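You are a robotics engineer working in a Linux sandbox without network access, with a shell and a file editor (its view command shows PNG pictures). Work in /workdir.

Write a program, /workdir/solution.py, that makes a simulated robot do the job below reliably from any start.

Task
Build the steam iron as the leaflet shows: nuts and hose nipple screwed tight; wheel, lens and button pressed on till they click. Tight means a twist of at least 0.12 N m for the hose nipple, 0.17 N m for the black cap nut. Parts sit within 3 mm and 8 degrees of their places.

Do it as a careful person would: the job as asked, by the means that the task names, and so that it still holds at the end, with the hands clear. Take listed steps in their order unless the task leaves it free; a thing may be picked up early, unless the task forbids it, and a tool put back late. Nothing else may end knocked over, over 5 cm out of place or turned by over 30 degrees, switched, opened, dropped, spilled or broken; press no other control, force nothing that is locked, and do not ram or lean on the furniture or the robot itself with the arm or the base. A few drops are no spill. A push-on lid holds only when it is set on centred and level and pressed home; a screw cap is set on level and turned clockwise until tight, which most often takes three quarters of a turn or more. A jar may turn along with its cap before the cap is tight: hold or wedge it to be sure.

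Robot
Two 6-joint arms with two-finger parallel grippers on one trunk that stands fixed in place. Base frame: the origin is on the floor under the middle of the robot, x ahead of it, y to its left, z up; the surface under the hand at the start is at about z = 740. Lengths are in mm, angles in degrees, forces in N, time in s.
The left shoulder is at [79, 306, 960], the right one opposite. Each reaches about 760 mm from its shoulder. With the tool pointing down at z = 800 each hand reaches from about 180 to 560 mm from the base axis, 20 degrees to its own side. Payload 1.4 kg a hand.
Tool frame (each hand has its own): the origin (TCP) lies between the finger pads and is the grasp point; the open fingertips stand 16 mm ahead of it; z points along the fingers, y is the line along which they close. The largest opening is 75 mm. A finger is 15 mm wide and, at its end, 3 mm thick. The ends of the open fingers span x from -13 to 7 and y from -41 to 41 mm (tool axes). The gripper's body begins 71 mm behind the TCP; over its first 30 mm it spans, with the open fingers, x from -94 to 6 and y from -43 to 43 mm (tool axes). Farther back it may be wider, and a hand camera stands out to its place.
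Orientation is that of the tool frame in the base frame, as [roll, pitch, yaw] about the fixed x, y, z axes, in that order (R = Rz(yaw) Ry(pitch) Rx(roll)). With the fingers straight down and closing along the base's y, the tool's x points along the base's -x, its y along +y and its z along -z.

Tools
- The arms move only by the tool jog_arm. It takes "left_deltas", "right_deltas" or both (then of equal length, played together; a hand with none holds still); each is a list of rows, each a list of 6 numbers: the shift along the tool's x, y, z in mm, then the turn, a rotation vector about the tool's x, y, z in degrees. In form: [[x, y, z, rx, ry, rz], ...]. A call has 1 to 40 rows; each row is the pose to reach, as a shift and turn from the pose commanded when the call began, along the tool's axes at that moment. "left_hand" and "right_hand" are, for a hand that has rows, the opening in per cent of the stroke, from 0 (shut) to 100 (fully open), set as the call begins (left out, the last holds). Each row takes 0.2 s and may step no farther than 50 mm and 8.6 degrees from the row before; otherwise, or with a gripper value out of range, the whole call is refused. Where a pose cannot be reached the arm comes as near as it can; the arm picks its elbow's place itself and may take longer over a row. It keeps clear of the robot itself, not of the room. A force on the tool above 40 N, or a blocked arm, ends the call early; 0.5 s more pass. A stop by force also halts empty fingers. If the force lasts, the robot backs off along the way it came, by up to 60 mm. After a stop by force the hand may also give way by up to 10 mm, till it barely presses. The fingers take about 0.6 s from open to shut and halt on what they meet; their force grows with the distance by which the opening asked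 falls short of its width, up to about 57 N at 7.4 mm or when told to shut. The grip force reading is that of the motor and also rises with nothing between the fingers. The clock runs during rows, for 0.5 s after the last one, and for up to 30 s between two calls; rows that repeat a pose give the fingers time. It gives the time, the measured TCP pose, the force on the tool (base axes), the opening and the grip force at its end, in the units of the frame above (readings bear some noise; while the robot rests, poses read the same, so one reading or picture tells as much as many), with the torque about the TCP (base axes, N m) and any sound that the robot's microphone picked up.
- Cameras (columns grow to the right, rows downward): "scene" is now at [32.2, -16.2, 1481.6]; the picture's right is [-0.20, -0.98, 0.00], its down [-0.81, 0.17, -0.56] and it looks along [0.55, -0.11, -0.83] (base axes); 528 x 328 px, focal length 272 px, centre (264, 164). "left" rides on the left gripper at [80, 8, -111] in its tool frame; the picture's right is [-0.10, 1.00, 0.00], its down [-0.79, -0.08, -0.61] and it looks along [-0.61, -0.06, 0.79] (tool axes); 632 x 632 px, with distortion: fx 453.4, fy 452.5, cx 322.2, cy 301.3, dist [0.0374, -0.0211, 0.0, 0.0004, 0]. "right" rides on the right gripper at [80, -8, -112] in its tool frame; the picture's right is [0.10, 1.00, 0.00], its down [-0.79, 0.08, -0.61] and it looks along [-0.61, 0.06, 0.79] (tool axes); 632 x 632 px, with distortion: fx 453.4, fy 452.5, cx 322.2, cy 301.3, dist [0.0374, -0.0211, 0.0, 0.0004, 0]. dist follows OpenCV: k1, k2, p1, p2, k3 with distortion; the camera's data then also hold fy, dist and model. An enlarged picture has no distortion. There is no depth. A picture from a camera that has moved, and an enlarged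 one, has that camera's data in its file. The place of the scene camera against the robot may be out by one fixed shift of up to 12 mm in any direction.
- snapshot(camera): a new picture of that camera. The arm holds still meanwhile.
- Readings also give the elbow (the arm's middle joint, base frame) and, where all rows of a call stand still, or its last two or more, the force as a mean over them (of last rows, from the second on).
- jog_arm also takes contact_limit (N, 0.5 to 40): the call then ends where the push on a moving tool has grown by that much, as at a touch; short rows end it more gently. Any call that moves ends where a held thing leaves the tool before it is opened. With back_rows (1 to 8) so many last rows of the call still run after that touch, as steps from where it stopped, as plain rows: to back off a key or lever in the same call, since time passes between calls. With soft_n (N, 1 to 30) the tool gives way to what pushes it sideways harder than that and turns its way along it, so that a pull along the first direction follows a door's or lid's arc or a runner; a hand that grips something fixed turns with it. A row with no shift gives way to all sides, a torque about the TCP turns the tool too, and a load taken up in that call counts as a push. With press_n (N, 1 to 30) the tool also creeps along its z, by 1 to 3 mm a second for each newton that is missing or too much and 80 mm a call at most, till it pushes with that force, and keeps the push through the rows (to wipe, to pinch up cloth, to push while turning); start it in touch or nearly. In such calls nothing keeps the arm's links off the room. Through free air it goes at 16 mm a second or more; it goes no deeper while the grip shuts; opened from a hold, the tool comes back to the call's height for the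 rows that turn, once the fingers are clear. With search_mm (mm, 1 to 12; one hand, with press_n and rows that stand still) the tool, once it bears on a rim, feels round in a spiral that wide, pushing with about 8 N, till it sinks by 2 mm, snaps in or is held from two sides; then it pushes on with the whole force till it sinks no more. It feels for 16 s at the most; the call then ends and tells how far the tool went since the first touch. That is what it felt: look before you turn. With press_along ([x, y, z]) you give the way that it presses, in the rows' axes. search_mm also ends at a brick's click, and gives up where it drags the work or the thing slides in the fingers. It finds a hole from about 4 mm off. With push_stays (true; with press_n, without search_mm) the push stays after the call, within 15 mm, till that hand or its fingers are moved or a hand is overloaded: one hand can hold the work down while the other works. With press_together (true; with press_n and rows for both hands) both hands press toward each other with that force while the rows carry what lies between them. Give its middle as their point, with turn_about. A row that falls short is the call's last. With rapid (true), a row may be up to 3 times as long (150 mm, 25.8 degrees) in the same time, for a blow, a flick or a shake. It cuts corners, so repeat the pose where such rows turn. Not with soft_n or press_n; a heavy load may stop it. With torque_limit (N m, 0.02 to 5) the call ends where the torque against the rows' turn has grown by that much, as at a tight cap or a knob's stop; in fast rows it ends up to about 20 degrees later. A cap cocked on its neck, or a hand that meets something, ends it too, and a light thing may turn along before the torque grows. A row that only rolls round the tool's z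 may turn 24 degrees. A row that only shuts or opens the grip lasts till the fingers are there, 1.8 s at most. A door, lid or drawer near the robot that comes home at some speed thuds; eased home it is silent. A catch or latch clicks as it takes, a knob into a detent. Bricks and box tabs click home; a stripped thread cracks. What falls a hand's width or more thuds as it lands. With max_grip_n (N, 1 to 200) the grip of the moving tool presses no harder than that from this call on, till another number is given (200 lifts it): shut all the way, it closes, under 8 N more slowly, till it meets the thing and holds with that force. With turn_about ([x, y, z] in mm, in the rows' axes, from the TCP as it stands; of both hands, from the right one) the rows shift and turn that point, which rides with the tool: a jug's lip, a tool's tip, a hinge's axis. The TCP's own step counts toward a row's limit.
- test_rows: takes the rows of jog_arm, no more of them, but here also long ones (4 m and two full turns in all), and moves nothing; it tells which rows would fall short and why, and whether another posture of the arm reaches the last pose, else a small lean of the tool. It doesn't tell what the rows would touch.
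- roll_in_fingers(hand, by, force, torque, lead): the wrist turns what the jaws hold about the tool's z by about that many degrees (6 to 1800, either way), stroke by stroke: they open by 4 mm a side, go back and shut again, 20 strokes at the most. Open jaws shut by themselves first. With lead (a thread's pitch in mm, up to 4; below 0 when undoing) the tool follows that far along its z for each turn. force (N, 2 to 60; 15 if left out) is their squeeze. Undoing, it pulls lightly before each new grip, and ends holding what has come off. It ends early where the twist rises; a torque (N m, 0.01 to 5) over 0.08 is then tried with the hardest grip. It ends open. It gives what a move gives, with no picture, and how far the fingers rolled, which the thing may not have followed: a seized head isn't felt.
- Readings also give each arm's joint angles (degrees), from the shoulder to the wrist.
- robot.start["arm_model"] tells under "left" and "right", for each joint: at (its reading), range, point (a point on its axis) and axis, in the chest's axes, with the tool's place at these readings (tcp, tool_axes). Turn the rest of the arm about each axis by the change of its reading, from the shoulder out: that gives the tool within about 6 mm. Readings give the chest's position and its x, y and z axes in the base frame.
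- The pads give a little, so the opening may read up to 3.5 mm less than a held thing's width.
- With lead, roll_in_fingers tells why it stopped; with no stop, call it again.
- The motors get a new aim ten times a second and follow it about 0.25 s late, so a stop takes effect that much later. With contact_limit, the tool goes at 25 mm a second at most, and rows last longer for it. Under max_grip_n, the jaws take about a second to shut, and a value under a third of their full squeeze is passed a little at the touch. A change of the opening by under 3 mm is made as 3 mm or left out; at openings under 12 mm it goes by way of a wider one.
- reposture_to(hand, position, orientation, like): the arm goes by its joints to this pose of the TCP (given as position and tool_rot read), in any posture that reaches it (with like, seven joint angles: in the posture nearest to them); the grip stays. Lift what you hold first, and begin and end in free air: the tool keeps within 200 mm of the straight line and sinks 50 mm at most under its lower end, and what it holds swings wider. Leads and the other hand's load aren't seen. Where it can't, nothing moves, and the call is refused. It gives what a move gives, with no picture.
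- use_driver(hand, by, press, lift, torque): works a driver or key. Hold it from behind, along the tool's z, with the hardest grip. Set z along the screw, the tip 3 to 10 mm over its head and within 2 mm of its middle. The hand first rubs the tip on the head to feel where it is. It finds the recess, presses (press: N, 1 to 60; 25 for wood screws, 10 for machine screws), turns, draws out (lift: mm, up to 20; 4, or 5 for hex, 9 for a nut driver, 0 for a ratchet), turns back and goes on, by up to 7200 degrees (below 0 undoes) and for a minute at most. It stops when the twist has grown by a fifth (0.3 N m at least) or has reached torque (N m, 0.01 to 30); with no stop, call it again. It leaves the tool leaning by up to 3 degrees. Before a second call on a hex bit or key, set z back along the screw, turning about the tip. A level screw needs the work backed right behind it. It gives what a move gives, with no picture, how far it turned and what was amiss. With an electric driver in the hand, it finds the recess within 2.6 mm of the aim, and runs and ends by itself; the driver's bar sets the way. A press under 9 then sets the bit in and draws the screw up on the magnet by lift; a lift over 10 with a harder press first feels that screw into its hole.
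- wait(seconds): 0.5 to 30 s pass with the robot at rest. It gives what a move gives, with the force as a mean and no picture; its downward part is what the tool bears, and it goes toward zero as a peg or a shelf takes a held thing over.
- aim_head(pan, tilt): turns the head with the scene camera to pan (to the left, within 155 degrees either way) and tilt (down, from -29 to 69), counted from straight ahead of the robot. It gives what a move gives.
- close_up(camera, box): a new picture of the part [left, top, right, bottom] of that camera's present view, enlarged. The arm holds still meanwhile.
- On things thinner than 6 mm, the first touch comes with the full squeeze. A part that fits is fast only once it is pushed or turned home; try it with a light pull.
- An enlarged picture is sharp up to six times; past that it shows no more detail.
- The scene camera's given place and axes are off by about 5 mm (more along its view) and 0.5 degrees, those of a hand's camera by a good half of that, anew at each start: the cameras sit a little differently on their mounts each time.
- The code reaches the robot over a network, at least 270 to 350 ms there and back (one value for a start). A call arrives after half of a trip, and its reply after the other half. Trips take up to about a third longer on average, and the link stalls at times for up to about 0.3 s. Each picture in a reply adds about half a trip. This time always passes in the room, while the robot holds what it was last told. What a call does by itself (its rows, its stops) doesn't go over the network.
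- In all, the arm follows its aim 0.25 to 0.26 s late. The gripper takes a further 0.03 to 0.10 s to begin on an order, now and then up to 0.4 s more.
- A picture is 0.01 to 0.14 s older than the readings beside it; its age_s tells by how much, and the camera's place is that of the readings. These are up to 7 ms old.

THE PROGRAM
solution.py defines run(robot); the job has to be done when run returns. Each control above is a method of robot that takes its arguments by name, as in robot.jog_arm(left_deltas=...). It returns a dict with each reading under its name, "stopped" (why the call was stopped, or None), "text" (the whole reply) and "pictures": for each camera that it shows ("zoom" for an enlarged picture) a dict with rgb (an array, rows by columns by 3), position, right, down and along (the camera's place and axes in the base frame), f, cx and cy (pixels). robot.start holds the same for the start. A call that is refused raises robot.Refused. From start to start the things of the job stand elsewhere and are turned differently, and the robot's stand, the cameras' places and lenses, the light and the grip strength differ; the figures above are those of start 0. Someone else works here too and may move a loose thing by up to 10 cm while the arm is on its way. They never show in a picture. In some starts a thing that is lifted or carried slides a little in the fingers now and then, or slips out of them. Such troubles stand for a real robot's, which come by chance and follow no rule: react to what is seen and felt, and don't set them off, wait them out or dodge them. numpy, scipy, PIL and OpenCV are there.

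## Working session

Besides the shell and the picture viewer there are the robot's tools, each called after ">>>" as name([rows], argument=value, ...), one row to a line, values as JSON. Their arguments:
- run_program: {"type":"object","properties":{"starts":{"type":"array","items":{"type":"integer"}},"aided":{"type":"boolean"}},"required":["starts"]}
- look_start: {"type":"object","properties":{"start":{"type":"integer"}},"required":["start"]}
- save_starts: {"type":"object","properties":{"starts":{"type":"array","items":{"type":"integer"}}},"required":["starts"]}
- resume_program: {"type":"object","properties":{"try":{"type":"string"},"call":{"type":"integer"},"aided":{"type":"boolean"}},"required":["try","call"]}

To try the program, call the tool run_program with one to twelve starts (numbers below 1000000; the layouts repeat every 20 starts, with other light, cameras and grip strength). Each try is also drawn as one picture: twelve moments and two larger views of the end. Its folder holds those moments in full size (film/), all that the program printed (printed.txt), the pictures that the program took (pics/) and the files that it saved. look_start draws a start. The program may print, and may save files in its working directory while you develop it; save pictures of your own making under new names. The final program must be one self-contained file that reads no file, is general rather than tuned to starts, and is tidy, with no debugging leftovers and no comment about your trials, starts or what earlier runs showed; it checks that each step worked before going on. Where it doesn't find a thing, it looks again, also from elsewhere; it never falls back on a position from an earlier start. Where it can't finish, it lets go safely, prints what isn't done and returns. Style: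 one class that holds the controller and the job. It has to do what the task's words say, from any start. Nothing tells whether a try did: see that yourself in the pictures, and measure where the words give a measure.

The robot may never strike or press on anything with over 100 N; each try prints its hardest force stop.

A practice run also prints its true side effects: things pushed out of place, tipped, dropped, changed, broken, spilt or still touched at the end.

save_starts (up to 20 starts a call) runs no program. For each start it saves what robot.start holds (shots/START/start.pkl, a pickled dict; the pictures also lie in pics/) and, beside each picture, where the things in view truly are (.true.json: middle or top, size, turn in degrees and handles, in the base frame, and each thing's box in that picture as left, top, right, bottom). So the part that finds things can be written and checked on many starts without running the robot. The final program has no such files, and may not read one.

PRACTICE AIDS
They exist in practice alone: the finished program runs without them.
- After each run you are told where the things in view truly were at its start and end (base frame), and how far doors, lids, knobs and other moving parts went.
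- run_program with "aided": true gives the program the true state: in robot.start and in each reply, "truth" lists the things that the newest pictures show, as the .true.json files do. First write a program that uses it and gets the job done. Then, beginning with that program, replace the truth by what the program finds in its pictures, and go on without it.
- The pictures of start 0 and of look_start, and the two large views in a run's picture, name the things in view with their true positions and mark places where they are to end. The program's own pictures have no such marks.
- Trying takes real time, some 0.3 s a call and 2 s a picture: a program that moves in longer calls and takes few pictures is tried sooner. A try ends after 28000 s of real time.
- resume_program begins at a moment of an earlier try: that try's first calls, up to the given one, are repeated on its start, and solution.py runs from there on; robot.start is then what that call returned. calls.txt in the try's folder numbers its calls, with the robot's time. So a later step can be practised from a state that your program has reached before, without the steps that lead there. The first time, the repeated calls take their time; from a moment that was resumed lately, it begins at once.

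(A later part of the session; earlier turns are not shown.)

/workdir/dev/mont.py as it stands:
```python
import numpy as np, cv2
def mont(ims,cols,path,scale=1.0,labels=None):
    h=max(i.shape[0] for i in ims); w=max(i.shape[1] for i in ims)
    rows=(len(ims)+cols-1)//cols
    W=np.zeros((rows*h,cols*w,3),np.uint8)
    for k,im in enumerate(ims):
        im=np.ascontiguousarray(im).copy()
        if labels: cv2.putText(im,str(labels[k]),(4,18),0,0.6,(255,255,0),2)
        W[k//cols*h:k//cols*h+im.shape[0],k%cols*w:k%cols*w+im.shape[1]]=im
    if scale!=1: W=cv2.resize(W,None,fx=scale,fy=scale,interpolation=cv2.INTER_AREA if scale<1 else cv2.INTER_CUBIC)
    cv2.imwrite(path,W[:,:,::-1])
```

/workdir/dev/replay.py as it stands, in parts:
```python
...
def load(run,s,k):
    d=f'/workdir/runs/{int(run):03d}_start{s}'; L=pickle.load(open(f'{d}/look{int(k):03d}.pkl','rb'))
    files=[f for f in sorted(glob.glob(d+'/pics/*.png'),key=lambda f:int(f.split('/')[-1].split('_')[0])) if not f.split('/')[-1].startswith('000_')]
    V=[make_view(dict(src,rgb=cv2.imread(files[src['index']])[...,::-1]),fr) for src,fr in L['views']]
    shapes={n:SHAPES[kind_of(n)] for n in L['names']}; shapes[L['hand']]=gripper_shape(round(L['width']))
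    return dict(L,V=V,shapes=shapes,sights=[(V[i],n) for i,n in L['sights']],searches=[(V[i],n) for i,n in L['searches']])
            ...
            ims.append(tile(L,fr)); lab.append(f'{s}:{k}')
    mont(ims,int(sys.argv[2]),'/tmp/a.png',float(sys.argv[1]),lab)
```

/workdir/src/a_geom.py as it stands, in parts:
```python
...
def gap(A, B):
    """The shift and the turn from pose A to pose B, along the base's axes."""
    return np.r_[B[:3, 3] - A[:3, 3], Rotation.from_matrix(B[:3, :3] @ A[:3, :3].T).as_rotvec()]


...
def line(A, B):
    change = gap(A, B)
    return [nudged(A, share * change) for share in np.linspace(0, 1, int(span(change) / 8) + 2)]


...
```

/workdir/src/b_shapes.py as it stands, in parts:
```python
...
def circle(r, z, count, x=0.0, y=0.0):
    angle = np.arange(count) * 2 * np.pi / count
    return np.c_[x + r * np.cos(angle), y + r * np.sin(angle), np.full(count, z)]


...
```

```bash
cd /workdir && sed -n 1,290p src/h_robot.py
```

```text
# ----------------------------------------------------------------------------- the controller and the job

IRON = 'soleplate'
CLEAR = STUD_TOP + 18
# For each joint: half the width of its friction band, and how far it hangs off its command.
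FRICTION = np.radians([[0.47, 0], [1.17, -0.22], [0.83, -0.17], [0.73, 0], [0.78, 0], [0.70, 0]])
# The readings' error: a pose that holds only nearby, offsets of the joints, and a shift of the whole arm.
NEARBY = spread(1.2, 1.2, 1.2, 0.35, 0.35, 0.35)
ERROR = block_diag(NEARBY, np.radians(1.6) ** 2 * np.eye(6), np.diag([100.0, 100.0, 9.0]))


class IronBuilder:
    def __init__(self, robot):
        self.robot, self.reading = robot, robot.start
        self.command = {hand: self.read(hand) for hand in SIDE}
        self.error = {hand: np.zeros(len(ERROR)) for hand in SIDE}
        self.error_doubt = {hand: ERROR.copy() for hand in SIDE}
        self.friction = {hand: FRICTION.copy() for hand in SIDE}
        self.friction_doubt = {hand: np.tile(np.radians(0.18) ** 2 * np.eye(2), (6, 1, 1)) for hand in SIDE}
        self.frames, self.shapes, self.doubts = {}, {}, {}
        self.fixtures, self.edge, self.overview = [], None, None
        self.parked, self.done = set(), 0

    # ------------------------------------------------------------------------- the arms

    def call(self, tool, **arguments):
        reply = getattr(self.robot, tool)(**arguments)
        if 'left_position' in reply:
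            self.reading = reply
        return reply

    def read(self, hand):
        R = Rotation.from_euler('xyz', self.reading[hand + '_tool_rot'], degrees=True)
        return pose(self.reading[hand + '_position'], R.as_matrix())

    def angles(self, hand):
        return joints(hand, self.read(hand))

    def width(self, hand):
        return self.reading[hand + '_gripper_width']

    def tool(self, hand, error=None):
        """Where the tool truly is, as far as the readings' error is known."""
        error = self.error[hand] if error is None else error
        return pose(error[12:]) @ nudged(forward(hand, self.angles(hand) + error[6:12]), error[:6])

    def aim(self, hand, T):
        """What the joints read when the tool is truly at T."""
        error, T = self.error[hand], np.array(T)
        T[..., :3, 3] -= error[:3] + error[12:]
        T[..., :3, :3] = Rotation.from_rotvec(-error[3:6]).as_matrix() @ T[..., :3, :3]
        return joints(hand, T) - error[6:12]

    def effort(self, hand, T):
        return strain(self.aim(hand, T))

    def reposture(self, hand, T):
        angles = Rotation.from_matrix(T[:3, :3]).as_euler('xyz', degrees=True)
        self.call('reposture_to', hand=hand, position=T[:3, 3].tolist(), orientation=angles.tolist())
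        self.command[hand] = T

    def resync(self, hand):
        """Makes the command known again after a call that chose its own end."""
        self.reposture(hand, forward(hand, self.angles(hand) + self.friction[hand][:, 1]))

    def jog(self, hand, poses, opening=None, **options):
        """Commands these poses, a row each, and gives the last reply."""
        rows, last = [], self.command[hand]
        for T in poses:
            change = gap(last, T)
            rows += [nudged(last, share * change) for share in np.linspace(0, 1, int(span(change) / 48) + 2)[1:]]
            last = T
        if opening is not None:
            options[hand + '_hand'] = float(np.clip(opening / 0.75, 0, 100))
        for first in range(0, len(rows), 40):
            twists = [pose_twist(inverse(self.command[hand]) @ T) for T in rows[first:first + 40]]
            options[hand + '_deltas'] = [np.r_[t[:3], np.degrees(t[3:])].round(3).tolist() for t in twists]
            reply = self.call('jog_arm', **options)
            self.command[hand] = rows[first + len(twists) - 1]
            if reply['stopped']:
                self.resync(hand)
                break
        self.parked.discard(hand)
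        return reply

    def drive(self, hand, goals, opening=None, learn=True, **options):
        """Takes the joints through their goals, leading each by its friction band."""
        band, hang = self.friction[hand].T
        start = self.angles(hand)
        reached, sense, commands = start, np.zeros(6), []
        for goal in goals:
            driven = np.abs(goal - reached) > np.where((goal - reached) * sense > 0, 0, np.radians(0.12))
            sense = np.where(driven, np.sign(goal - reached), sense)
            reached = np.where(driven, goal, reached)
            commands.append(forward(hand, reached + sense * band + hang))
        reply = self.jog(hand, commands + commands[-1:], opening, **options)
        if learn and not reply['stopped']:
            lag = joints(hand, self.command[hand]) - self.angles(hand)
            for k in np.flatnonzero(np.abs(reached - goals[max(len(goals) - 4, 0)] if len(goals) > 3 else reached - start) > np.radians(0.5)):
                sight, doubt = np.array([sense[k], 1.0]), self.friction_doubt[hand][k]
                gain = doubt @ sight / (sight @ doubt @ sight + np.radians(0.15) ** 2)
                self.friction[hand][k] += gain * np.clip(lag[k] - sight @ self.friction[hand][k], -0.01, 0.01)
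                doubt += np.diag(np.radians([0.02, 0.04]) ** 2) - np.outer(gain, sight @ doubt)
        return reply

    def follow(self, hand, *legs, speed=42.0, last=1.5, opening=None, **options):
        """Runs along legs of true poses and slows down between them."""
        goals = []
        for leg in legs:
            path = self.aim(hand, leg)
            goals += paced(hand, path.clip(JOINT_LOW - 0.03, JOINT_HIGH + 0.03), speed, last if leg is legs[-1] else 8.0)
        reply = self.drive(hand, goals, opening, **options)
        if reply['stopped']:
            raise RuntimeError('the %s arm was stopped: %s' % (hand, reply['stopped']))
        return reply

    def move(self, hand, goal, **options):
        return self.follow(hand, line(self.tool(hand), goal), **options)

    def miss(self, hand, goal, point, long=False):
        """The weighted error of a point that rides with the tool, and how the joints change it."""
        weights = np.array([1, 1, 0.3, 25, 25, 48 if long else 6])
        wanted, q = self.aim(hand, goal), self.angles(hand)
        J = weights[:, None] * slopes(lambda angles: forward(hand, angles) @ pose(point), q)
        return J @ (wanted - q), J

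    def settle(self, hand, goal, tolerance, point=(0, 0, 0), long=False):
        """Corrects what friction left over, with those joints that do it best."""
        for _ in range(6):
            miss, J = self.miss(hand, goal, point, long)
            if np.linalg.norm(miss) < tolerance:
                return
            scatter = (J ** 2).sum(0) * np.radians([0.1, 0.13, 0.13, 0.1, 0.1, 0.1]) ** 2
            best = (np.inf, None)
            for chosen in map(np.array, itertools.product((False, True), repeat=6)):
                step = np.zeros(6)
                step[chosen] = np.linalg.lstsq(J[:, chosen], miss, rcond=None)[0]
                cost = ((miss - J @ step) ** 2).sum() + scatter[chosen].sum() + 100 * step @ step
                if chosen.any() and cost < best[0]:
                    best = (cost, step)
            wanted, step = self.angles(hand) + best[1], best[1]
            run_up = np.where(np.abs(step) < np.radians(0.55), -np.sign(step) * np.radians(0.6), -step)
            self.drive(hand, [wanted + share * run_up for share in (1, 1, 0.6, 0.3, 0)][int(np.allclose(run_up, -step)) * 2:])

    def carried(self, hand):
        return [name for name in self.shapes if self.frames[name][0] == hand]

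    def aloft(self, hand, T, height):
        """T raised to a height, and drawn in as far as the arm needs for it."""
        T = lifted(T, max(height - T[2, 3], 0))
        inward = pose(-4 * unit((T[:3, 3] - arm_base(hand)) * [1, 1, 0]))
        for _ in range(60):
            if self.aim(hand, T)[2] > JOINT_LOW[2]:
                break
            T = inward @ T
        return T

    def travel(self, hand, goal, opening=None):
        """Goes up, over everything and down to the goal."""
        for other in set(SIDE) - self.parked - {hand}:
            self.park(other)
        self.follow(hand, *self.route(hand, goal), opening=opening)
        self.error[hand][:6] = self.error_doubt[hand][:6] = self.error_doubt[hand][:, :6] = 0
        self.error_doubt[hand][:6, :6] = NEARBY

    def route(self, hand, goal):
        bulk = np.vstack([gripper_shape(75)['skin']]
                         + [apply(self.frames[name][1], self.shapes[name]['skin']) for name in self.carried(hand)])
        start = self.tool(hand)
        height = TABLE + CLEAR - min((bulk @ T[2, :3]).min() for T in (start, goal))
        up, down = ([self.aloft(hand, T, z) for z in np.linspace(T[2, 3], max(height, T[2, 3]), 20)] for T in (start, goal))
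        over = [self.aloft(hand, forward(hand, q), height)
                for q in np.linspace(joints(hand, up[-1]), joints(hand, down[-1]), 40)]
        return [leg for leg in (up, over, down[::-1]) if leg is over or span(gap(leg[0], leg[-1])) > 1]

    def park(self, hand):
        """Takes an arm out of the other's way and out of the head camera's view."""
        self.follow(hand, *self.route(hand, tool_pose((130, 590 * SIDE[hand], 950), np.radians(70) * SIDE[hand])), last=8.0)
        self.parked.add(hand)

    def set_fingers(self, hand, opening):
        self.jog(hand, [self.command[hand]], opening)

    # ------------------------------------------------------------------------- the eyes

    def where(self, name):
        return world_pose(self.frames, name)

    def add(self, name, parent, T, doubt):
        self.frames[name], self.shapes[name], self.doubts[name] = (parent, T), SHAPES[kind_of(name)], doubt

    def forget(self, name):
        del self.frames[name], self.shapes[name], self.doubts[name]

    def loose(self):
        return [name for name in self.shapes if self.frames[name][0] is None and name != IRON]

    def assembly(self):
        return [name for name in self.shapes if IRON in lineage(self.frames, name)]

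    def world(self, without=()):
        """Everything that stands on the table, as one shape."""
        return solid_world(self.fixtures + [(shape, self.where(name)) for name, shape in self.shapes.items()
                                            if name not in without and self.frames[name][0] not in SIDE])

    def find_mount(self, hand):
        """Places a hand's camera on its tool by the fingers that it sees."""
        picture, camera = self.robot.start['pictures'][hand], hand + ' camera'
        frames = {hand: (None, np.eye(4)), camera: (hand, inverse(self.read(hand)) @ camera_pose(picture))}
        view = make_view(picture, camera)
        frames, support, _ = fit(frames, {hand: finger_outline(self.width(hand))}, [(view, hand)],
                                 {camera: spread(3, 3, 3, 0.3, 0.3, 0.3)}, [(view, [hand])])
        self.frames.update(frames)

    def enlarge(self, camera, view, point, zoom):
        """A close-up about a point, from the camera that took view."""
        size = np.array(view['image'].shape[1::-1])
        corner = (project(view, self.where(view['frame']), point)[0] - size / zoom / 2).clip(0, size - size / zoom)
        reply = self.call('close_up', camera=camera, box=np.r_[corner, corner + size / zoom].round(1).tolist())
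        return make_view(reply['pictures']['zoom'], view['frame'])

    def in_view(self, view, name):
        uv, local = project(view, self.where(view['frame']), apply(self.where(name), self.shapes[name]['skin']))
        inside = (uv > 0).all(1) & (uv < view['image'].shape[1::-1]).all(1) & (local[:, 2] > 40) & (local[:, 2] < 1000)
        return inside.mean() > 0.1

    def look(self, hand, wanted=(), spot=None, zoom=3.0):
        """Fits the hand and all that it sees to new pictures; a spot is also seen enlarged, from hand and head.

        Gives for each body how much of its outline was found.
        """
        T, error, doubt = self.tool(hand), self.error[hand], self.error_doubt[hand]
        doubt[:6, :6] += NEARBY / 12
        G = block_diag(T[:3, :3].T, T[:3, :3].T) @ slopes(lambda e: self.tool(hand, e), error)
        self.frames[hand], prior = (None, T), G @ doubt @ G.T
        wide = make_view(self.call('snapshot', camera=hand)['pictures'][hand], hand + ' camera')
        views = [wide] + ([] if spot is None else [self.enlarge(hand, wide, spot, zoom), self.enlarge('scene', self.overview, spot, 6)])
        sights = [(view, name) for view in views for name in self.shapes if self.in_view(view, name)]
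        searches = []
        for view in views:
            names = sorted((name for seen_in, name in sights if seen_in is view), key=lambda name: -len(self.shapes[name]['skin']))
            searches += [(view, [name for name in names if hand not in lineage(self.frames, name)])]
            searches += [(view, [name]) for name in names if view is wide and self.frames[name][0] != IRON]
        moving = {frame for view, name in sights for frame in lineage(self.frames, name) + [view['frame']]}
        free = {hand: prior, **{name: self.doubts[name] for name in sorted(moving) if name in self.doubts}}
        shapes = {**self.shapes, hand: gripper_shape(round(self.width(hand)))}
        frames, support, doubts = fit(self.frames, shapes, sights, free, searches)
        seen = {name: share if count > 8 else 0.0 for (view, name), (share, count) in zip(sights, support) if view is wide}
        self.note(hand, frames, shapes, sights, support)
        if max(seen.values(), default=0) > 0.45 and all(seen.get(name, 0) > 0.4 for name in wanted):
            self.frames = frames
            gain = doubt @ G.T @ np.linalg.inv(prior)
            doubt -= gain @ (prior - doubts.pop(hand)) @ gain.T
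            for _ in range(3):
                error += gain @ pose_twist(inverse(self.tool(hand)) @ frames[hand][1])
            for name, left in doubts.items():
                self.doubts[name] = left + self.drift(name)
        return seen

    def note(self, *arguments):
        pass

    def drift(self, name):
        """How far a frame may get from where it was seen, by the next look."""
        if name == 'head':
            return spread(0.6, 0.6, 0.6, 0.05, 0.05, 0.05)
        if self.frames[name][0] is None:
            return spread(0.6, 0.6, 0, 0, 0, 0.3 if kind_of(name) in LONG else 0)
        return spread(0.15, 0.15, 0.15, 0.15, 0.15, 0.15)

    def table_pictures(self):
        """Enlarged head pictures that cover the table within the arms' reach."""
        for hand in set(SIDE) - self.parked:
            self.park(hand)
        self.call('aim_head', pan=0, tilt=58)
        picture = self.call('snapshot', camera='scene')['pictures']['scene']
        self.overview, size = make_view(picture, 'head'), np.array(picture['rgb'].shape[1::-1])
        if 'head' not in self.frames:
            self.frames['head'], self.doubts['head'] = (None, camera_pose(picture)), spread(7, 7, 7, 0.5, 0.5, 0.5)
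        uv = project(self.overview, camera_pose(picture), spots((190, 850), (-680, 680), TRAY_FLOOR))[0]
        low, high, tile = uv.min(0).clip(0), uv.max(0).clip(None, size), size / 4
        counts = np.ceil((high - low) / (tile - 3)).astype(int)
        corners = itertools.product(*(np.linspace(a, b, n) for a, b, n in zip(low, high - tile, counts)))
        return [self.call('close_up', camera='scene', box=np.r_[corner, corner + tile].round(1).tolist())['pictures']['zoom']
                for corner in corners]

    def survey(self):
        """Finds the table's edge, the trays, the leaflet, the iron and the parts that are still to be fitted."""
```

```bash
cd /workdir && sed -n 290,540p src/h_robot.py; tail -50 solution.py
```

```text
        """Finds the table's edge, the trays, the leaflet, the iron and the parts that are still to be fitted."""
        picture, camera = table_map(self.table_pictures())
        view = make_view(picture, 'map')
        colours = colour_maps(view['image'])
        bench = max(blobs(colours['ground'] > 0.5, 9, 0), key=cv2.contourArea)
        free = cv2.fillConvexPoly(np.zeros(view['image'].shape[:2], np.uint8), cv2.convexHull(bench), 1)
        self.edge = near_edge(bench)
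        self.fixtures = [(ROBOT, np.eye(4))] + [(TRAY, T) for T in find_trays(colours, camera[:3, 3])]
        paper = (np.maximum(colours['white'], colours['steel']) > 0.5) & (free > 0)
        for outline in sorted((b for b in blobs(paper, 15, 8000) if b[:, 1].min() < 100), key=len)[-1:]:
            self.fixtures.append((LEAFLET, near_edge(outline)))
            cv2.fillPoly(free, [outline], 0)
        for name in self.loose():
            self.forget(name)
        needed = [IRON] + [step[0] for step in STEPS[self.done:]]
        for kind in filter(needed.count, SWATCHES):
            found = []
            z = {IRON: TABLE, 'washer': TRAY_FLOOR + 8}.get(kind, TRAY_FLOOR)
            for score, T in likely_poses(view, camera, colours, kind, z, free > 0, needed.count(kind) + 2):
                long = kind in LONG
                frames, support, _ = fit({'map': (None, camera), kind: (None, T)}, {kind: SHAPES[kind]}, [(view, kind)],
                                         {kind: spread(5, 5, 0, 0, 0, 4) if long else spread(3, 3, 0, 0, 0, 0)}, [(view, [kind])])
                found.append((score * support[0][0], frames[kind][1]))
            for k, (score, T) in enumerate(sorted(found, key=lambda f: -f[0])[:needed.count(kind)]):
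                if score > 0.3:
                    cover_up(free, view, camera, T, SHAPES[kind])
                    self.add_loose(kind if kind == IRON else '%s %d' % (kind, self.done + k), T, colours, view, camera)

    def add_loose(self, name, T, colours, view, camera):
        in_tray = any(shape is TRAY and (np.abs(apply(inverse(place), T[:3, 3])[:2]) < (160, 133)).all()
                      for shape, place in self.fixtures)
        if not in_tray:
            T = pose((T[:3, 3] - camera[:3, 3]) * (TABLE - T[2, 3]) / (T[2, 3] - camera[2, 3])) @ T
        self.add(name, None, T, spread(3, 3, 0.1, 0.05, 0.05, 2 * (kind_of(name) in LONG)))
        if kind_of(name) == 'washer' and in_tray:
            tray = min((place for shape, place in self.fixtures if shape is TRAY), key=lambda place: span(gap(place, T)[:3]))
            self.fixtures.append((RIB, level(T[:3, 3], yaw_of(tray))))

    # ------------------------------------------------------------------------- choosing the way

    def takings(self, name, T):
        """By hold and spin: the tool's poses for gripping a part that stands at T, and the costs."""
        grips, widths, costs = holds(kind_of(name))
        tools = T @ spins(kind_of(name)) @ grips[:, None]
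        world = solid_world([(self.world([name]), np.eye(4)), (self.shapes[name], T)])
        efforts = {hand: self.effort(hand, tools) + self.effort(hand, lifted(tools, 25)) for hand in SIDE}
        room = np.full(tools.shape[:2], np.inf)
        for k in zip(*np.nonzero(np.isfinite(np.minimum(*efforts.values())))):
            room[k] = costs[k[0]] + crowding(tools[k], opening_for(widths[k[0]], 7), world, TRAY_FLOOR)
        return tools, {hand: room + efforts[hand] for hand in SIDE}

    def puttings(self, index, iron):
        """By hand, pose of the iron, hold and spin: the cost of putting a step's part on."""
        tools, costs, drops = seatings(index)
        able = np.isfinite(costs)
        low = iron[:, None] @ tools[able]
        high = lifted(low, STUD_TOP + 12 - STEPS[index][1][2])
        body = np.einsum('...j,kj->...k', low[..., 0, :], np.c_[cuboid((-94, 108), (-40, 40), (-110,)), np.ones(4)]).min(-1)
        result = {hand: np.full((len(iron), *costs.shape), np.inf) for hand in SIDE}
        for hand in SIDE:
            result[hand][:, able] = np.where(body > 180, costs[able], np.inf) + self.effort(hand, low) + self.effort(hand, high)
        return result

    def part_for(self, index):
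        names = [name for name in self.loose() if kind_of(name) == STEPS[index][0]]
        if not names:
            raise RuntimeError('no %s was found' % STEPS[index][0])
        return min(names, key=lambda name: self.where(name)[0, 3])

    def choose_station(self):
        """The place of the iron at which the remaining steps are done with the least strain."""
        now, world = self.where(IRON), self.world(self.assembly())
        places = [self.edge @ level((x, y - self.edge[1, 3], 0), np.radians(yaw))
                  for x in range(55, 240, 20) for y in range(-240, 241, 20) for yaw in range(-180, 180, 15)]
        places = np.array([now] + [T for T in places if apply(inverse(self.edge) @ T, SHAPES[IRON]['skin'])[:, 0].min() > -8
                                   and clearance(SHAPES[IRON], T, world, 15) >= 15])
        total = np.array([(T is not now) + 0.3 * abs(wrap(yaw_of(T) - yaw_of(now))) for T in places])
        total[0] = 0
        for index in range(self.done, len(STEPS)):
            name = self.part_for(index)
            taking, putting = self.takings(name, self.where(name))[1], self.puttings(index, places)
            direct = [(taking[hand].min(1) + putting[hand].min(2)).min(1) for hand in SIDE]
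            staged = [8 + (holds(kind_of(name))[2] + putting[hand].min(2)).min(1) for hand in SIDE]
            total += np.min(direct + staged, 0).clip(None, 60)
        return places[total.argmin()]

    def choose_way(self, name, index):
        """The cost, hand, hold and spins for taking a part straight to its seat."""
        tools, taking = self.takings(name, self.where(name))
        putting = self.puttings(index, self.where(IRON)[None])
        ways = []
        for hand in SIDE:
            total = taking[hand].min(1) + putting[hand][0].min(1)
            hold = total.argmin()
            ways.append((total[hold], hand, hold, taking[hand][hold].argmin(), putting[hand][0, hold].argmin()))
        return min(ways)

    # ------------------------------------------------------------------------- handling

    def take(self, hand, name, hold, spin):
        """Grips a part that stands on the table or in a tray."""
        kind = kind_of(name)
        grip, width = holds(kind)[0][hold], holds(kind)[1][hold]
        self.frames[name] = (None, self.where(name) @ spins(kind)[spin])
        rise = self.shapes[name]['skin'][:, 2].max() + 32 - grip[2, 3]

        def above():
            T = self.where(name) @ grip
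            return self.aloft(hand, T, T[2, 3] + rise)

        self.travel(hand, above(), opening_for(width, 7))
        for _ in range(3):
            if self.look(hand, [name]).get(name, 0) < 0.4:
                raise RuntimeError('the %s is not where it was' % kind)
            if span(gap(self.tool(hand), above())) < 14:
                break
            self.move(hand, above())
        goal = self.where(name) @ grip
        path = [self.aloft(hand, goal, z) for z in goal[2, 3] + np.linspace(rise - 8, 0, 12)]
        self.follow(hand, line(self.tool(hand), path[0]), path, speed=14.0)
        self.settle(hand, goal, 1.6, PAD)
        if self.tool(hand)[2, 3] > goal[2, 3] + 5:
            raise RuntimeError('the fingers did not get down to the %s' % kind)
        self.set_fingers(hand, 0)
        if not max(width - 5, 1.5) < self.width(hand) < width + 2.5:
            raise RuntimeError('the %s was missed' % kind)
        slid = (inverse(goal) @ self.tool(hand))[:3, 3] * [1, 0, 1]
        self.add(name, hand, inverse(grip @ pose(slid)), carried_doubt(grip, spread(1.3, 0.3, 3, 2, 3, 5) if name == IRON else spread(1.3, 0.3, 1.3, 0.8, 2, 0.8)))

    def let_go(self, hand, name, parent, doubt):
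        """Opens the fingers a little and leaves a part standing."""
        self.frames[hand] = (None, self.tool(hand))
        self.add(name, parent, inverse(self.where(parent)) @ self.where(name), doubt)
        self.set_fingers(hand, opening_for(self.width(hand) + 1, 3.5))

    def rise(self, hand, height):
        T = self.tool(hand)
        self.follow(hand, [self.aloft(hand, T, z) for z in np.linspace(T[2, 3], height, 20)], speed=25.0, last=5.0)

    def shift_iron(self, goal):
        """Lifts the iron by a stud and sets it down at the goal, in as many goes as the arms need."""
        grips, widths, _ = holds(IRON)
        for _ in range(5):
            now = self.where(IRON)
            if span(gap(now, goal)) < 18:
                return
            taking, world, ways = self.takings(IRON, now)[1], self.world(self.assembly()), []
            swing = wrap(yaw_of(goal) - yaw_of(now))
            for share, turning in itertools.product((1, 0.75, 0.5, 0.3), (swing, swing - np.copysign(2 * np.pi, swing))):
                path = np.array([level(now[:3, 3] + s * (goal - now)[:3, 3], yaw_of(now) + s * turning)
                                 for s in np.linspace(0, share, 25)])
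                lift = 30 if min(clearance(SHAPES[IRON], lifted(T, 15), world, 8) for T in path) >= 8 else 75
                for hand in SIDE:
                    efforts = self.effort(hand, lifted(path, lift)[:, None] @ grips)
                    costs = taking[hand][:, 0] + efforts.max(0) + 14 * (1 - share) + abs(turning) + lift / 25
                    if clearance(SHAPES[IRON], path[-1], world, 8) >= 8:
                        ways.append((costs.min(), hand, costs.argmin(), lift, path))
            cost, hand, hold, lift, path = min(ways, key=lambda way: way[0])
            if not np.isfinite(cost):
                return
            self.take(hand, IRON, hold, 0)
            start, tools = self.tool(hand), path @ grips[hold]
            self.move(hand, lifted(tools[0], lift), speed=14.0)
            self.settle(hand, lifted(tools[0], lift), 4.0)
            self.follow(hand, lifted(tools, lift), speed=25.0)
            self.look(hand)
            self.move(hand, self.aloft(hand, path[-1] @ inverse(self.frames[IRON][1]), 0), speed=6.0, learn=False)
            self.set_fingers(hand, 40)
            self.add(IRON, None, path[-1], spread(8, 8, 0, 0, 0, 6))
            self.rise(hand, TABLE + CLEAR + 20)
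            if self.look(hand, [IRON]).get(IRON, 0) < 0.4:
                self.survey()

    def find_iron(self, hand):
        if self.look(hand, [IRON]).get(IRON, 0) < 0.4:
            raise RuntimeError('the iron is not where it was')

    def mount(self, hand, name, index, hold, spin):
        """Brings a held part over its seat, lines it up by sight and puts it on."""
        kind, seat, entry, ending = STEPS[index]
        place, drop, long = pose(seat) @ spins(kind)[spin], seatings(index)[2][hold, spin], kind in LONG

        def at(height):
            return self.where(IRON) @ lifted(place, height - seat[2]) @ inverse(self.frames[name][1])

        def mouth():
            return apply(self.frames[name][1], (0, 0, STUD_TOP - entry if kind == 'cover' else 0))

        self.travel(hand, at(CLEAR))
        if min(self.look(hand, [IRON, name]).get(body, 0) for body in (IRON, name)) < 0.4:
            raise RuntimeError('the iron or the %s is not where it was' % kind)
        if entry < STUD_TOP - 10:
            self.move(hand, at(STUD_TOP + 6))
            self.settle(hand, at(STUD_TOP + 6), 1.5, mouth(), long)
        for attempt in range(5):
            self.move(hand, at(entry + 6), speed=14.0)
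            self.settle(hand, at(entry + 6), 0.5, mouth(), long)
            self.look(hand, [], apply(self.tool(hand), mouth()), 1.8 if long else 3.0)
            off = np.linalg.norm(self.miss(hand, at(entry + 6), mouth(), long)[0])
            self.log('hover', kind, off)
            if off < 0.8:
                break
        depth = max(entry - 6, seat[2] - 1)
        self.move(hand, at(depth), speed=3.0, learn=False)
        self.log('entered', kind, gap(at(depth), self.tool(hand)), self.reading[hand + '_ft_force'])
        if self.tool(hand)[2, 3] > at(depth)[2, 3] + 3 or ending != 'slide' and ending != 'lay':
            down = self.command[hand][2, :3] * -1
            reply = self.call('jog_arm', **{hand + '_deltas': [[0] * 6] * 4}, press_n=27 if ending == 'press' else 8, search_mm=3, press_along=down.tolist())
            self.log('search', reply['text'], gap(at(seat[2]), self.tool(hand)))
            if ending == 'screw':
                reply = self.call('roll_in_fingers', hand=hand, by=1080, force=25, torque=0.25, lead=1.0)
                self.log('roll', reply['text'], gap(at(seat[2]), self.tool(hand)))
            self.resync(hand)
            self.log('resync', gap(at(seat[2]), self.tool(hand)))
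        if ending in ('slide', 'lay'):
            self.move(hand, at(seat[2] + drop - 0.5), speed=10.0, learn=False)
        self.log('seated', kind, gap(at(seat[2] + drop), self.tool(hand)), self.reading[hand + '_ft_force'])
        self.let_go(hand, name, IRON, spread(0.6, 0.6, 1.5, 1.5, 1.5, 1.0 * long))
        self.frames[name] = (IRON, place)
        self.rise(hand, TABLE + CLEAR + 25)
        seen = self.look(hand, [IRON, name])
        self.log('check', kind, seen.get(name), gap(place, self.frames[name][1]))

    def log(self, *words):
        pass

    def build(self):
        for hand in SIDE:
            self.find_mount(hand)
        self.survey()
        self.shift_iron(self.choose_station())
        while self.done < len(STEPS):
            name = self.part_for(self.done)
            cost, hand, hold, spin, seat_spin = self.choose_way(name, self.done)
            self.log('way', name, cost, hand, hold, spin, seat_spin)
            if not np.isfinite(cost):
                raise RuntimeError('the %s is out of reach' % kind_of(name))
            self.take(hand, name, hold, spin)
            self.mount(hand, name, self.done, hold, seat_spin)
            self.done += 1
        for hand in set(SIDE) - self.parked:
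            self.park(hand)


def run(robot):
    IronBuilder(robot).build()
        return T

    def part_for(self, index):
        if index == self.done and getattr(self, 'saved', None) != self.calls:
            self.saved = self.calls
            state = {k: v for k, v in self.__dict__.items() if k not in ('robot', 'file', 'shapes', 'fixtures', 'overview', 'reading')}
            state['names'] = list(self.shapes)
            state['fix'] = [([ROBOT, TRAY, LEAFLET, RIB].index(s) if 0 else [id(x) for x in (ROBOT, TRAY, LEAFLET, RIB)].index(id(s)), T) for s, T in self.fixtures]
            state['over'] = {k: self.overview[k] for k in ('f', 'centre', 'frame')}
            pickle.dump(state, open('state_%02d_c%d.pkl' % (index, self.calls), 'wb'))
            if index >= STOP_AT:
                raise RuntimeError('stop')
        return super().part_for(index)


TALK, STOP_AT = True, 99


def run(robot):
    job = Dev(robot)
    try:
        job.build()
    except Exception as trouble:
        job.log(traceback.format_exc())
        print('FAILED at step', job.done, repr(trouble)[:150])


def run(robot):
    job = Dev(robot)
    for hand in SIDE:
        job.find_mount(hand)
    job.survey()
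    rng = np.random.default_rng(int(job.edge[0, 3] * 10))
    data = []
    for hand, target, yaw in (('left', 'plate 0', 0), ('right', 'handle 0', -70)):
        job.travel(hand, tool_pose(job.where(target)[:3, 3] + (40, 0, 95), np.radians(yaw)), 75)
        for _ in range(2):
            job.look(hand)
        q0 = job.angles(hand)
        for k in range(26):
            q = job.angles(hand)
            step = np.radians(rng.choice([0, 0, 0.35, 0.6, 1.0], 6)) * np.where(np.abs(q - q0) > np.radians(0.7), -np.sign(q - q0), rng.choice([-1, 1], 6))
            job.drive(hand, [q + 0.5 * step, q + step, q + step])
            picture = job.call('snapshot', camera=hand)['pictures'][hand]
            view = make_view(picture, hand + ' camera')
            job.frames[hand] = (None, job.tool(hand))
            sights = [(view, name) for name in job.shapes if job.in_view(view, name)]
            frames, support, _ = fit(job.frames, {**job.shapes, hand: gripper_shape(75)}, sights, {hand: spread(2, 2, 2, .7, .7, .7)})
            data.append((hand, step, job.angles(hand), joints(hand, job.command[hand]), job.aim(hand, frames[hand][1]), job.tool(hand), frames[hand][1]))
    pickle.dump(data, open('play.pkl', 'wb'))
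```

```bash
cd /workdir && cat dev/lib.py && cat > dev/play.py <<'E'
import pickle, numpy as np, sys
sys.path.insert(0,'dev')
from lib import *
np.set_printoptions(precision=2, suppress=True, linewidth=200)
for s in (9,14,35):
    D=pickle.load(open(f'runs/010_start{s}/play.pkl','rb'))
    for hand in ('left','right'):
        d=[x for x in D if x[0]==hand]
        step=np.degrees([x[1] for x in d]); q=np.degrees([x[2] for x in d]); c=np.degrees([x[3] for x in d]); v=np.degrees([x[4] for x in d])
        e=v-q; lag=c-q
        # direction of last read movement
        dq=np.diff(q,axis=0,prepend=q[:1])
        print(s,hand,'std e',e.std(0),'q',q.mean(0).round(0))
        for name,X in (('lag',lag),('step',np.sign(step))):
            out=[];res=[]
            for k in range(6):
                A=np.c_[X[:,k],np.ones(len(X))]
                co=np.linalg.lstsq(A,e[:,k],rcond=None)[0]; out.append(co[0]); res.append((e[:,k]-A@co).std())
            print('   ',name,np.array(out),'res',np.array(res))
        g=np.array([gap(x[5],x[6]) for x in d]); print('    pose std',np.r_[g[:,:3].std(0),np.degrees(g[:,3:].std(0))])
E
python3 dev/play.py
```

```text
import sys,glob,pickle,json,time
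sys.path.insert(0,'/workdir/dev')
for f in sorted(glob.glob('/workdir/src/[a-g]_*.py')): exec(compile(open(f).read(),f,'exec'),globals())
from mont import mont
np.set_printoptions(precision=2,suppress=True,linewidth=200)
def cam_pose(p):
    U,_,V=np.linalg.svd(np.c_[p['right'],p['down'],p['along']]); return pose(p['position'],U@V)
def read_pose(r,h): return pose(r[h+'_position'],Rotation.from_euler('xyz',r[h+'_tool_rot'],degrees=True).as_matrix())
def undist(p):
    if 'dist' not in p: return p
    K=np.array([[p['f'],0,p['cx']-.5],[0,p['fy'],p['cy']-.5],[0,0,1]]); q=dict(p); q['rgb']=cv2.undistort(p['rgb'],K,np.array(p['dist'])); del q['dist']; return q
def draw(frames,shapes,view,names,gamma=.7,spacing=5):
    im=(255*(np.clip(view['image'],0,255)/255)**gamma).astype('u1')
    for n in names:
        e=model_edges(frames,shapes,view,n,spacing)
        if not len(e[0]): continue
        uv,nr,_,_=edge_geometry(frames,view,n,*e); o,c=edge_candidates(view,uv,nr,3); ok=((np.abs(o)<1.5)*c).max(1)>0.05
        for (u,v),k in zip(uv,ok): cv2.circle(im,(int(round(u*16)),int(round(v*16))),14,(0,255,0) if k else (255,0,255),-1,cv2.LINE_AA,4)
    return im
9 left std e [0.14 0.09 0.17 0.13 0.12 0.09] q [12. 37. 87. 55.  0. 13.]
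    lag [-0.4   0.    0.03 -0.03 -0.14 -0.1 ] res [0.07 0.09 0.17 0.13 0.09 0.07]
    step [-0.17  0.   -0.   -0.02 -0.1  -0.06] res [0.06 0.09 0.17 0.13 0.09 0.07]
    pose std [0.59 0.96 0.32 0.11 0.1  0.15]
9 right std e [0.16 0.06 0.06 0.12 0.09 0.08] q [  3.  23. 111.  47.   0.  74.]
    lag [-0.45 -0.04 -0.02 -0.16 -0.13 -0.06] res [0.09 0.04 0.06 0.08 0.06 0.07]
    step [-0.17 -0.05 -0.02 -0.12 -0.08 -0.04] res [0.09 0.04 0.06 0.07 0.06 0.07]
    pose std [0.45 0.9  0.3  0.09 0.11 0.16]
14 left std e [0.16 0.13 0.23 0.19 0.11 0.07] q [ 8. 44. 76. 60.  1.  9.]
    lag [-0.41 -0.03  0.04 -0.11 -0.14 -0.05] res [0.08 0.12 0.22 0.17 0.08 0.06]
    step [-0.19 -0.04  0.04 -0.12 -0.11 -0.05] res [0.08 0.12 0.22 0.16 0.08 0.06]
    pose std [0.65 1.29 0.63 0.11 0.16 0.16]
14 right std e [0.16 0.07 0.06 0.08 0.11 0.07] q [  2.  29. 100.  50.  -1.  71.]
    lag [-0.46 -0.05 -0.   -0.05 -0.14 -0.09] res [0.06 0.05 0.06 0.07 0.04 0.05]
    step [-0.18 -0.07 -0.01 -0.03 -0.12 -0.07] res [0.06 0.04 0.06 0.07 0.04 0.04]
    pose std [0.48 1.   0.49 0.11 0.12 0.15]
35 left std e [0.13 0.16 0.24 0.17 0.11 0.1 ] q [14. 37. 89. 54.  0. 14.]
    lag [-0.31  0.02 -0.03 -0.07 -0.15 -0.11] res [0.05 0.16 0.24 0.16 0.06 0.07]
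    step [-0.16  0.03 -0.05 -0.05 -0.11 -0.09] res [0.05 0.16 0.24 0.16 0.06 0.07]
    pose std [0.71 0.92 0.23 0.11 0.1  0.18]
35 right std e [0.2  0.27 0.33 0.27 0.35 0.25] q [ -1.  26. 106.  48.  -0.  69.]
    lag [-0.24 -0.06 -0.03 -0.15 -0.32  0.  ] res [0.18 0.27 0.33 0.26 0.26 0.25]
    step [-0.11 -0.07 -0.03 -0.12 -0.28  0.03] res [0.18 0.27 0.33 0.26 0.26 0.24]
    pose std [0.45 0.83 0.28 0.35 0.21 0.19]
```

```bash
cd /workdir && cat > dev/play2.py <<'E'
import pickle, numpy as np, sys
import matplotlib; matplotlib.use('Agg'); import matplotlib.pyplot as plt
fig,ax=plt.subplots(2,3,figsize=(15,9))
for s in (9,14,35):
    D=pickle.load(open(f'runs/010_start{s}/play.pkl','rb'))
    for hand in ('left','right'):
        if s==35 and hand=='right': continue
        d=[x for x in D if x[0]==hand]
        step=np.degrees([x[1] for x in d]); q=np.degrees([x[2] for x in d]); c=np.degrees([x[3] for x in d]); v=np.degrees([x[4] for x in d])
        e=v-q; lag=c-q
        for k in range(6):
            A=np.c_[np.sign(step[:,k]),np.ones(len(e))]; co=np.linalg.lstsq(A,e[:,k],rcond=None)[0]
            ax.flat[k].plot(lag[:,k],e[:,k]-co[1],'o' if hand=='right' else 'x'); ax.flat[k].grid(True)
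plt.savefig('/tmp/a.png',dpi=70)
E
python3 dev/play2.py 2>&1 | tail -2
```

```text
    ^^^^^^^^^^^^^^^^^
ModuleNotFoundError: No module named 'matplotlib'
```

```bash
cd /workdir && cat > dev/play2.py <<'E'
import pickle, numpy as np, sys, cv2
ims=[np.full((400,500,3),255,'u1') for _ in range(6)]
for im in ims:
    cv2.line(im,(250,0),(250,400),(200,200,200)); cv2.line(im,(0,200),(500,200),(200,200,200))
    for t in (-1,-.5,.5,1): cv2.line(im,(int(250+t*170),0),(int(250+t*170),400),(230,230,230))
    for t in (-.4,-.2,.2,.4): cv2.line(im,(0,int(200-t*400)),(500,int(200-t*400)),(230,230,230))
    cv2.rectangle(im,(0,0),(499,399),(0,0,0))
for s in (9,14,35):
    D=pickle.load(open(f'runs/010_start{s}/play.pkl','rb'))
    for hand in ('left','right'):
        if s==35 and hand=='right': continue
        d=[x for x in D if x[0]==hand]
        step=np.degrees([x[1] for x in d]); q=np.degrees([x[2] for x in d]); c=np.degrees([x[3] for x in d]); v=np.degrees([x[4] for x in d])
        e=v-q; lag=c-q
        for k in range(6):
            A=np.c_[np.sign(step[:,k]),np.ones(len(e))]; co=np.linalg.lstsq(A,e[:,k],rcond=None)[0]
            last=0
            for l,y,st in zip(lag[:,k],e[:,k]-co[1],step[:,k]):
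                col=(0,0,0) if st else ((255,0,0) if last>0 else (0,0,255))
                if st: last=st
                cv2.circle(ims[k],(int(250+l*170),int(200-y*400)),3,col,-1)
cv2.imwrite('/tmp/a.png',np.vstack([np.hstack(ims[:3]),np.hstack(ims[3:])]))
E
python3 dev/play2.py 2>&1 | tail -2
```

```text
(no output)
```

View /tmp/a.png

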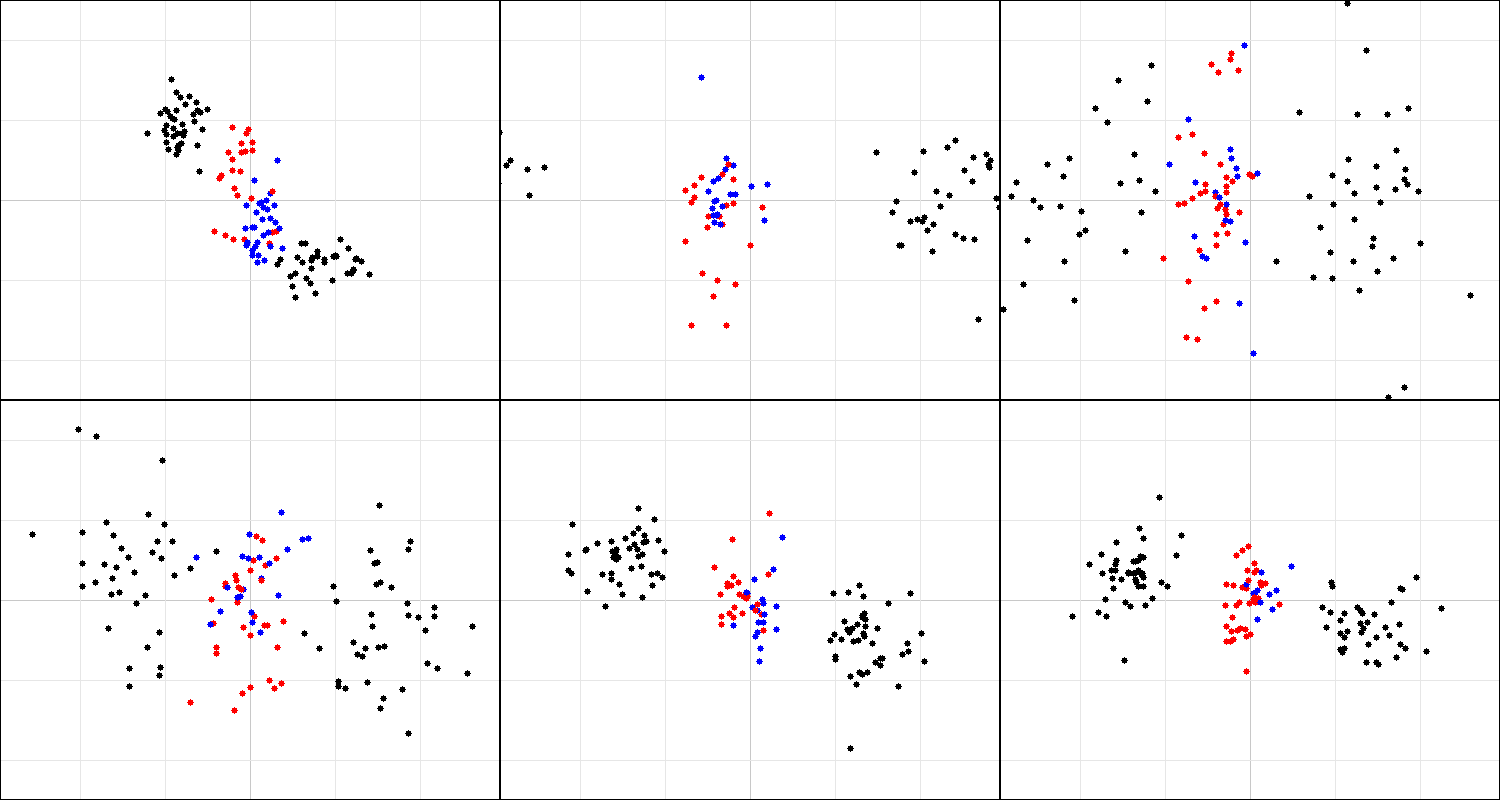

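```bash
cd /workdir && cat > dev/play3.py <<'E'
import pickle, numpy as np, sys
np.set_printoptions(precision=2, suppress=True, linewidth=200)
R={k:[] for k in range(6)}; S={k:[] for k in range(6)}
for s in (9,14,35):
    D=pickle.load(open(f'runs/010_start{s}/play.pkl','rb'))
    for hand in ('left','right'):
        if s==35 and hand=='right': continue
        d=[x for x in D if x[0]==hand]
        step=np.degrees([x[1] for x in d]); q=np.degrees([x[2] for x in d]); c=np.degrees([x[3] for x in d]); v=np.degrees([x[4] for x in d])
        for k in range(6):
            for i in range(1,len(q)):
                if step[i,k]==0 and step[i-1,k]:
                    g=np.sign(step[i-1,k]); R[k].append((g*(q[i,k]-q[i-1,k]), g*(v[i,k]-v[i-1,k])))
                if step[i,k]:
                    g=np.sign(step[i,k]); S[k].append((abs(step[i,k]), g*np.sign(step[i-1,k]), g*(q[i,k]-q[i-1,k]), g*(v[i,k]-v[i-1,k]), g*(c[i,k]-q[i,k]), s*2+(hand=='left')))
        if s==14: print(np.c_[step[:,0],q[:,0]-q[0,0],c[:,0]-q[0,0],v[:,0]-q[0,0]].T)
for k in range(6):
    r=np.array(R[k]); print(k,'release: read, vision',r.mean(0),r.std(0),len(r))
    a=np.array(S[k])
    for st in (.35,.6,1.):
        print('    step',st,*['prev %d: read %.2f±%.2f vis %.2f±%.2f lag %.2f±%.2f |'%(p,*[f(a[m,j]) for j in (2,3,4) for f in (np.mean,np.std)]) for p in (-1,0,1) for m in [(np.abs(a[:,0]-st)<.01)&(a[:,1]==p)] if m.sum()>1])
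E
python3 dev/play3.py
```

```text
[[ 1.   -0.6   1.   -0.   -0.6  -1.   -0.6   0.    1.    0.35 -1.    0.6  -0.    0.    0.   -0.35  0.6  -0.    0.   -0.    0.    0.    0.   -0.35 -0.   -0.6 ]
 [ 0.   -0.58  0.41  0.31 -0.32 -1.32 -2.01 -1.93 -1.07 -0.76 -1.79 -1.4  -1.46 -1.49 -1.52 -1.77 -0.93 -0.96 -0.98 -0.94 -0.94 -0.99 -0.96 -1.3  -1.16 -1.65]
 [ 0.44 -1.07  0.79  0.36 -0.77 -1.78 -2.38 -2.03 -0.54 -0.27 -2.19 -0.74 -1.33 -1.39 -1.43 -2.27 -0.65 -0.91 -0.95 -0.96 -0.93 -0.93 -0.97 -1.73 -1.29 -2.18]
 [-0.31 -0.52  0.02  0.02 -0.31 -1.17 -1.92 -1.9  -1.32 -1.06 -1.76 -1.71 -1.66 -1.67 -1.68 -1.7  -1.23 -1.22 -1.2  -1.21 -1.24 -1.15 -1.22 -1.23 -1.19 -1.59]]
[[-0.   -0.    1.   -1.    0.   -0.    0.35 -1.    0.6  -0.   -0.   -0.35  0.   -0.   -0.35  0.6   1.   -1.   -0.6   0.35 -0.   -0.35  0.    1.   -0.35 -0.6 ]
 [ 0.    0.    0.9   0.01  0.15  0.17  0.57 -0.35  0.18  0.13  0.11 -0.19  0.1   0.14 -0.19  0.67  1.85  0.95  0.31  0.68  0.61  0.35  0.37  1.43  1.04  0.35]
 [ 0.16  0.14  1.47 -0.3   0.16  0.3   1.06 -0.68  0.79  0.33  0.28 -0.52 -0.04  0.25 -0.48  0.98  2.15  0.54 -0.    1.08  0.72 -0.08  0.39  1.79  0.73  0.1 ]
 [ 0.08  0.08  0.87  0.31  0.31  0.35  0.58  0.02  0.16  0.17  0.2   0.17  0.17  0.19  0.18  0.67  1.89  1.36  0.72  0.7   0.69  0.67  0.67  1.43  1.42  0.73]]
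0 release: read, vision [-0.08  0.01] [0.06 0.03] 31
    step 0.35 prev -1: read 0.35±0.03 vis 0.00±0.01 lag 0.40±0.06 | prev 0: read 0.31±0.05 vis 0.09±0.08 lag 0.45±0.09 | prev 1: read 0.31±0.10 vis 0.28±0.09 lag 0.45±0.11 |
    step 0.6 prev -1: read 0.59±0.16 vis 0.24±0.16 lag 0.46±0.13 | prev 0: read 0.65±0.14 vis 0.54±0.21 lag 0.36±0.14 | prev 1: read 0.60±0.09 vis 0.61±0.12 lag 0.43±0.15 |
    step 1.0 prev -1: read 0.96±0.07 vis 0.62±0.10 lag 0.40±0.09 | prev 0: read 1.03±0.13 vis 0.85±0.20 lag 0.39±0.10 | prev 1: read 0.98±0.11 vis 0.97±0.12 lag 0.44±0.09 |
1 release: read, vision [-0.05  0.01] [0.05 0.07] 26
    step 0.35 prev -1: read 0.33±0.17 vis 0.31±0.09 lag 1.34±0.28 | prev 0: read 0.35±0.19 vis 0.31±0.20 lag 1.49±0.45 | prev 1: read 0.39±0.18 vis 0.49±0.23 lag 1.50±0.15 |
    step 0.6 prev -1: read 0.56±0.08 vis 0.41±0.08 lag 1.67±0.13 | prev 0: read 0.34±0.15 vis 0.37±0.14 lag 1.54±0.26 | prev 1: read 0.52±0.21 vis 0.52±0.23 lag 1.61±0.38 |
    step 1.0 prev -1: read 0.94±0.24 vis 0.90±0.26 lag 1.49±0.36 | prev 0: read 1.00±0.21 vis 0.98±0.28 lag 1.49±0.32 | prev 1: read 1.02±0.18 vis 1.06±0.24 lag 1.46±0.32 |
2 release: read, vision [-0.01  0.02] [0.1  0.16] 33
    step 0.35 prev -1: read 0.52±0.28 vis 0.63±0.38 lag 0.91±0.28 | prev 0: read 0.43±0.30 vis 0.31±0.34 lag 0.93±0.40 | prev 1: read 0.52±0.18 vis 0.48±0.07 lag 0.75±0.33 |
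    step 0.6 prev -1: read 0.49±0.27 vis 0.38±0.39 lag 0.89±0.41 | prev 0: read 0.51±0.30 vis 0.43±0.22 lag 0.92±0.39 | prev 1: read 0.64±0.23 vis 0.59±0.22 lag 0.75±0.19 |
    step 1.0 prev -1: read 1.08±0.43 vis 1.04±0.44 lag 0.97±0.37 | prev 0: read 1.09±0.38 vis 0.91±0.37 lag 0.91±0.36 |
3 release: read, vision [-0.06  0.06] [0.12 0.16] 28
    step 0.35 prev -1: read 0.44±0.24 vis 0.34±0.25 lag 0.63±0.16 | prev 0: read 0.43±0.17 vis 0.30±0.16 lag 0.65±0.24 | prev 1: read 0.49±0.16 vis 0.54±0.11 lag 0.64±0.14 |
    step 0.6 prev -1: read 0.58±0.23 vis 0.44±0.23 lag 0.75±0.21 | prev 0: read 0.55±0.17 vis 0.40±0.28 lag 0.78±0.19 | prev 1: read 0.48±0.30 vis 0.42±0.28 lag 0.98±0.33 |
    step 1.0 prev -1: read 1.02±0.09 vis 0.72±0.13 lag 0.83±0.20 | prev 0: read 1.04±0.20 vis 0.98±0.26 lag 0.80±0.17 | prev 1: read 1.00±0.13 vis 0.98±0.02 lag 0.74±0.13 |
4 release: read, vision [-0.08  0.01] [0.04 0.05] 28
    step 0.35 prev -1: read 0.42±0.07 vis 0.17±0.12 lag 0.65±0.10 | prev 0: read 0.36±0.15 vis 0.27±0.20 lag 0.77±0.19 | prev 1: read 0.36±0.11 vis 0.34±0.17 lag 0.71±0.09 |
    step 0.6 prev -1: read 0.57±0.10 vis 0.41±0.12 lag 0.75±0.15 | prev 0: read 0.61±0.18 vis 0.43±0.21 lag 0.73±0.15 | prev 1: read 0.65±0.14 vis 0.63±0.14 lag 0.77±0.16 |
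    step 1.0 prev -1: read 1.01±0.14 vis 0.80±0.18 lag 0.75±0.15 | prev 0: read 1.02±0.20 vis 0.87±0.21 lag 0.68±0.17 | prev 1: read 1.06±0.06 vis 1.11±0.08 lag 0.64±0.10 |
5 release: read, vision [-0.05  0.01] [0.05 0.05] 26
    step 0.35 prev -1: read 0.31±0.15 vis 0.15±0.19 lag 0.71±0.16 | prev 0: read 0.19±0.05 vis 0.16±0.09 lag 0.80±0.16 | prev 1: read 0.35±0.12 vis 0.33±0.11 lag 0.67±0.12 |
    step 0.6 prev -1: read 0.55±0.11 vis 0.41±0.15 lag 0.72±0.10 | prev 0: read 0.51±0.13 vis 0.45±0.14 lag 0.75±0.13 | prev 1: read 0.60±0.21 vis 0.58±0.20 lag 0.66±0.15 |
    step 1.0 prev -1: read 1.03±0.17 vis 0.93±0.21 lag 0.63±0.15 | prev 0: read 0.96±0.16 vis 0.86±0.18 lag 0.69±0.16 | prev 1: read 0.95±0.19 vis 0.96±0.15 lag 0.74±0.20 |
```

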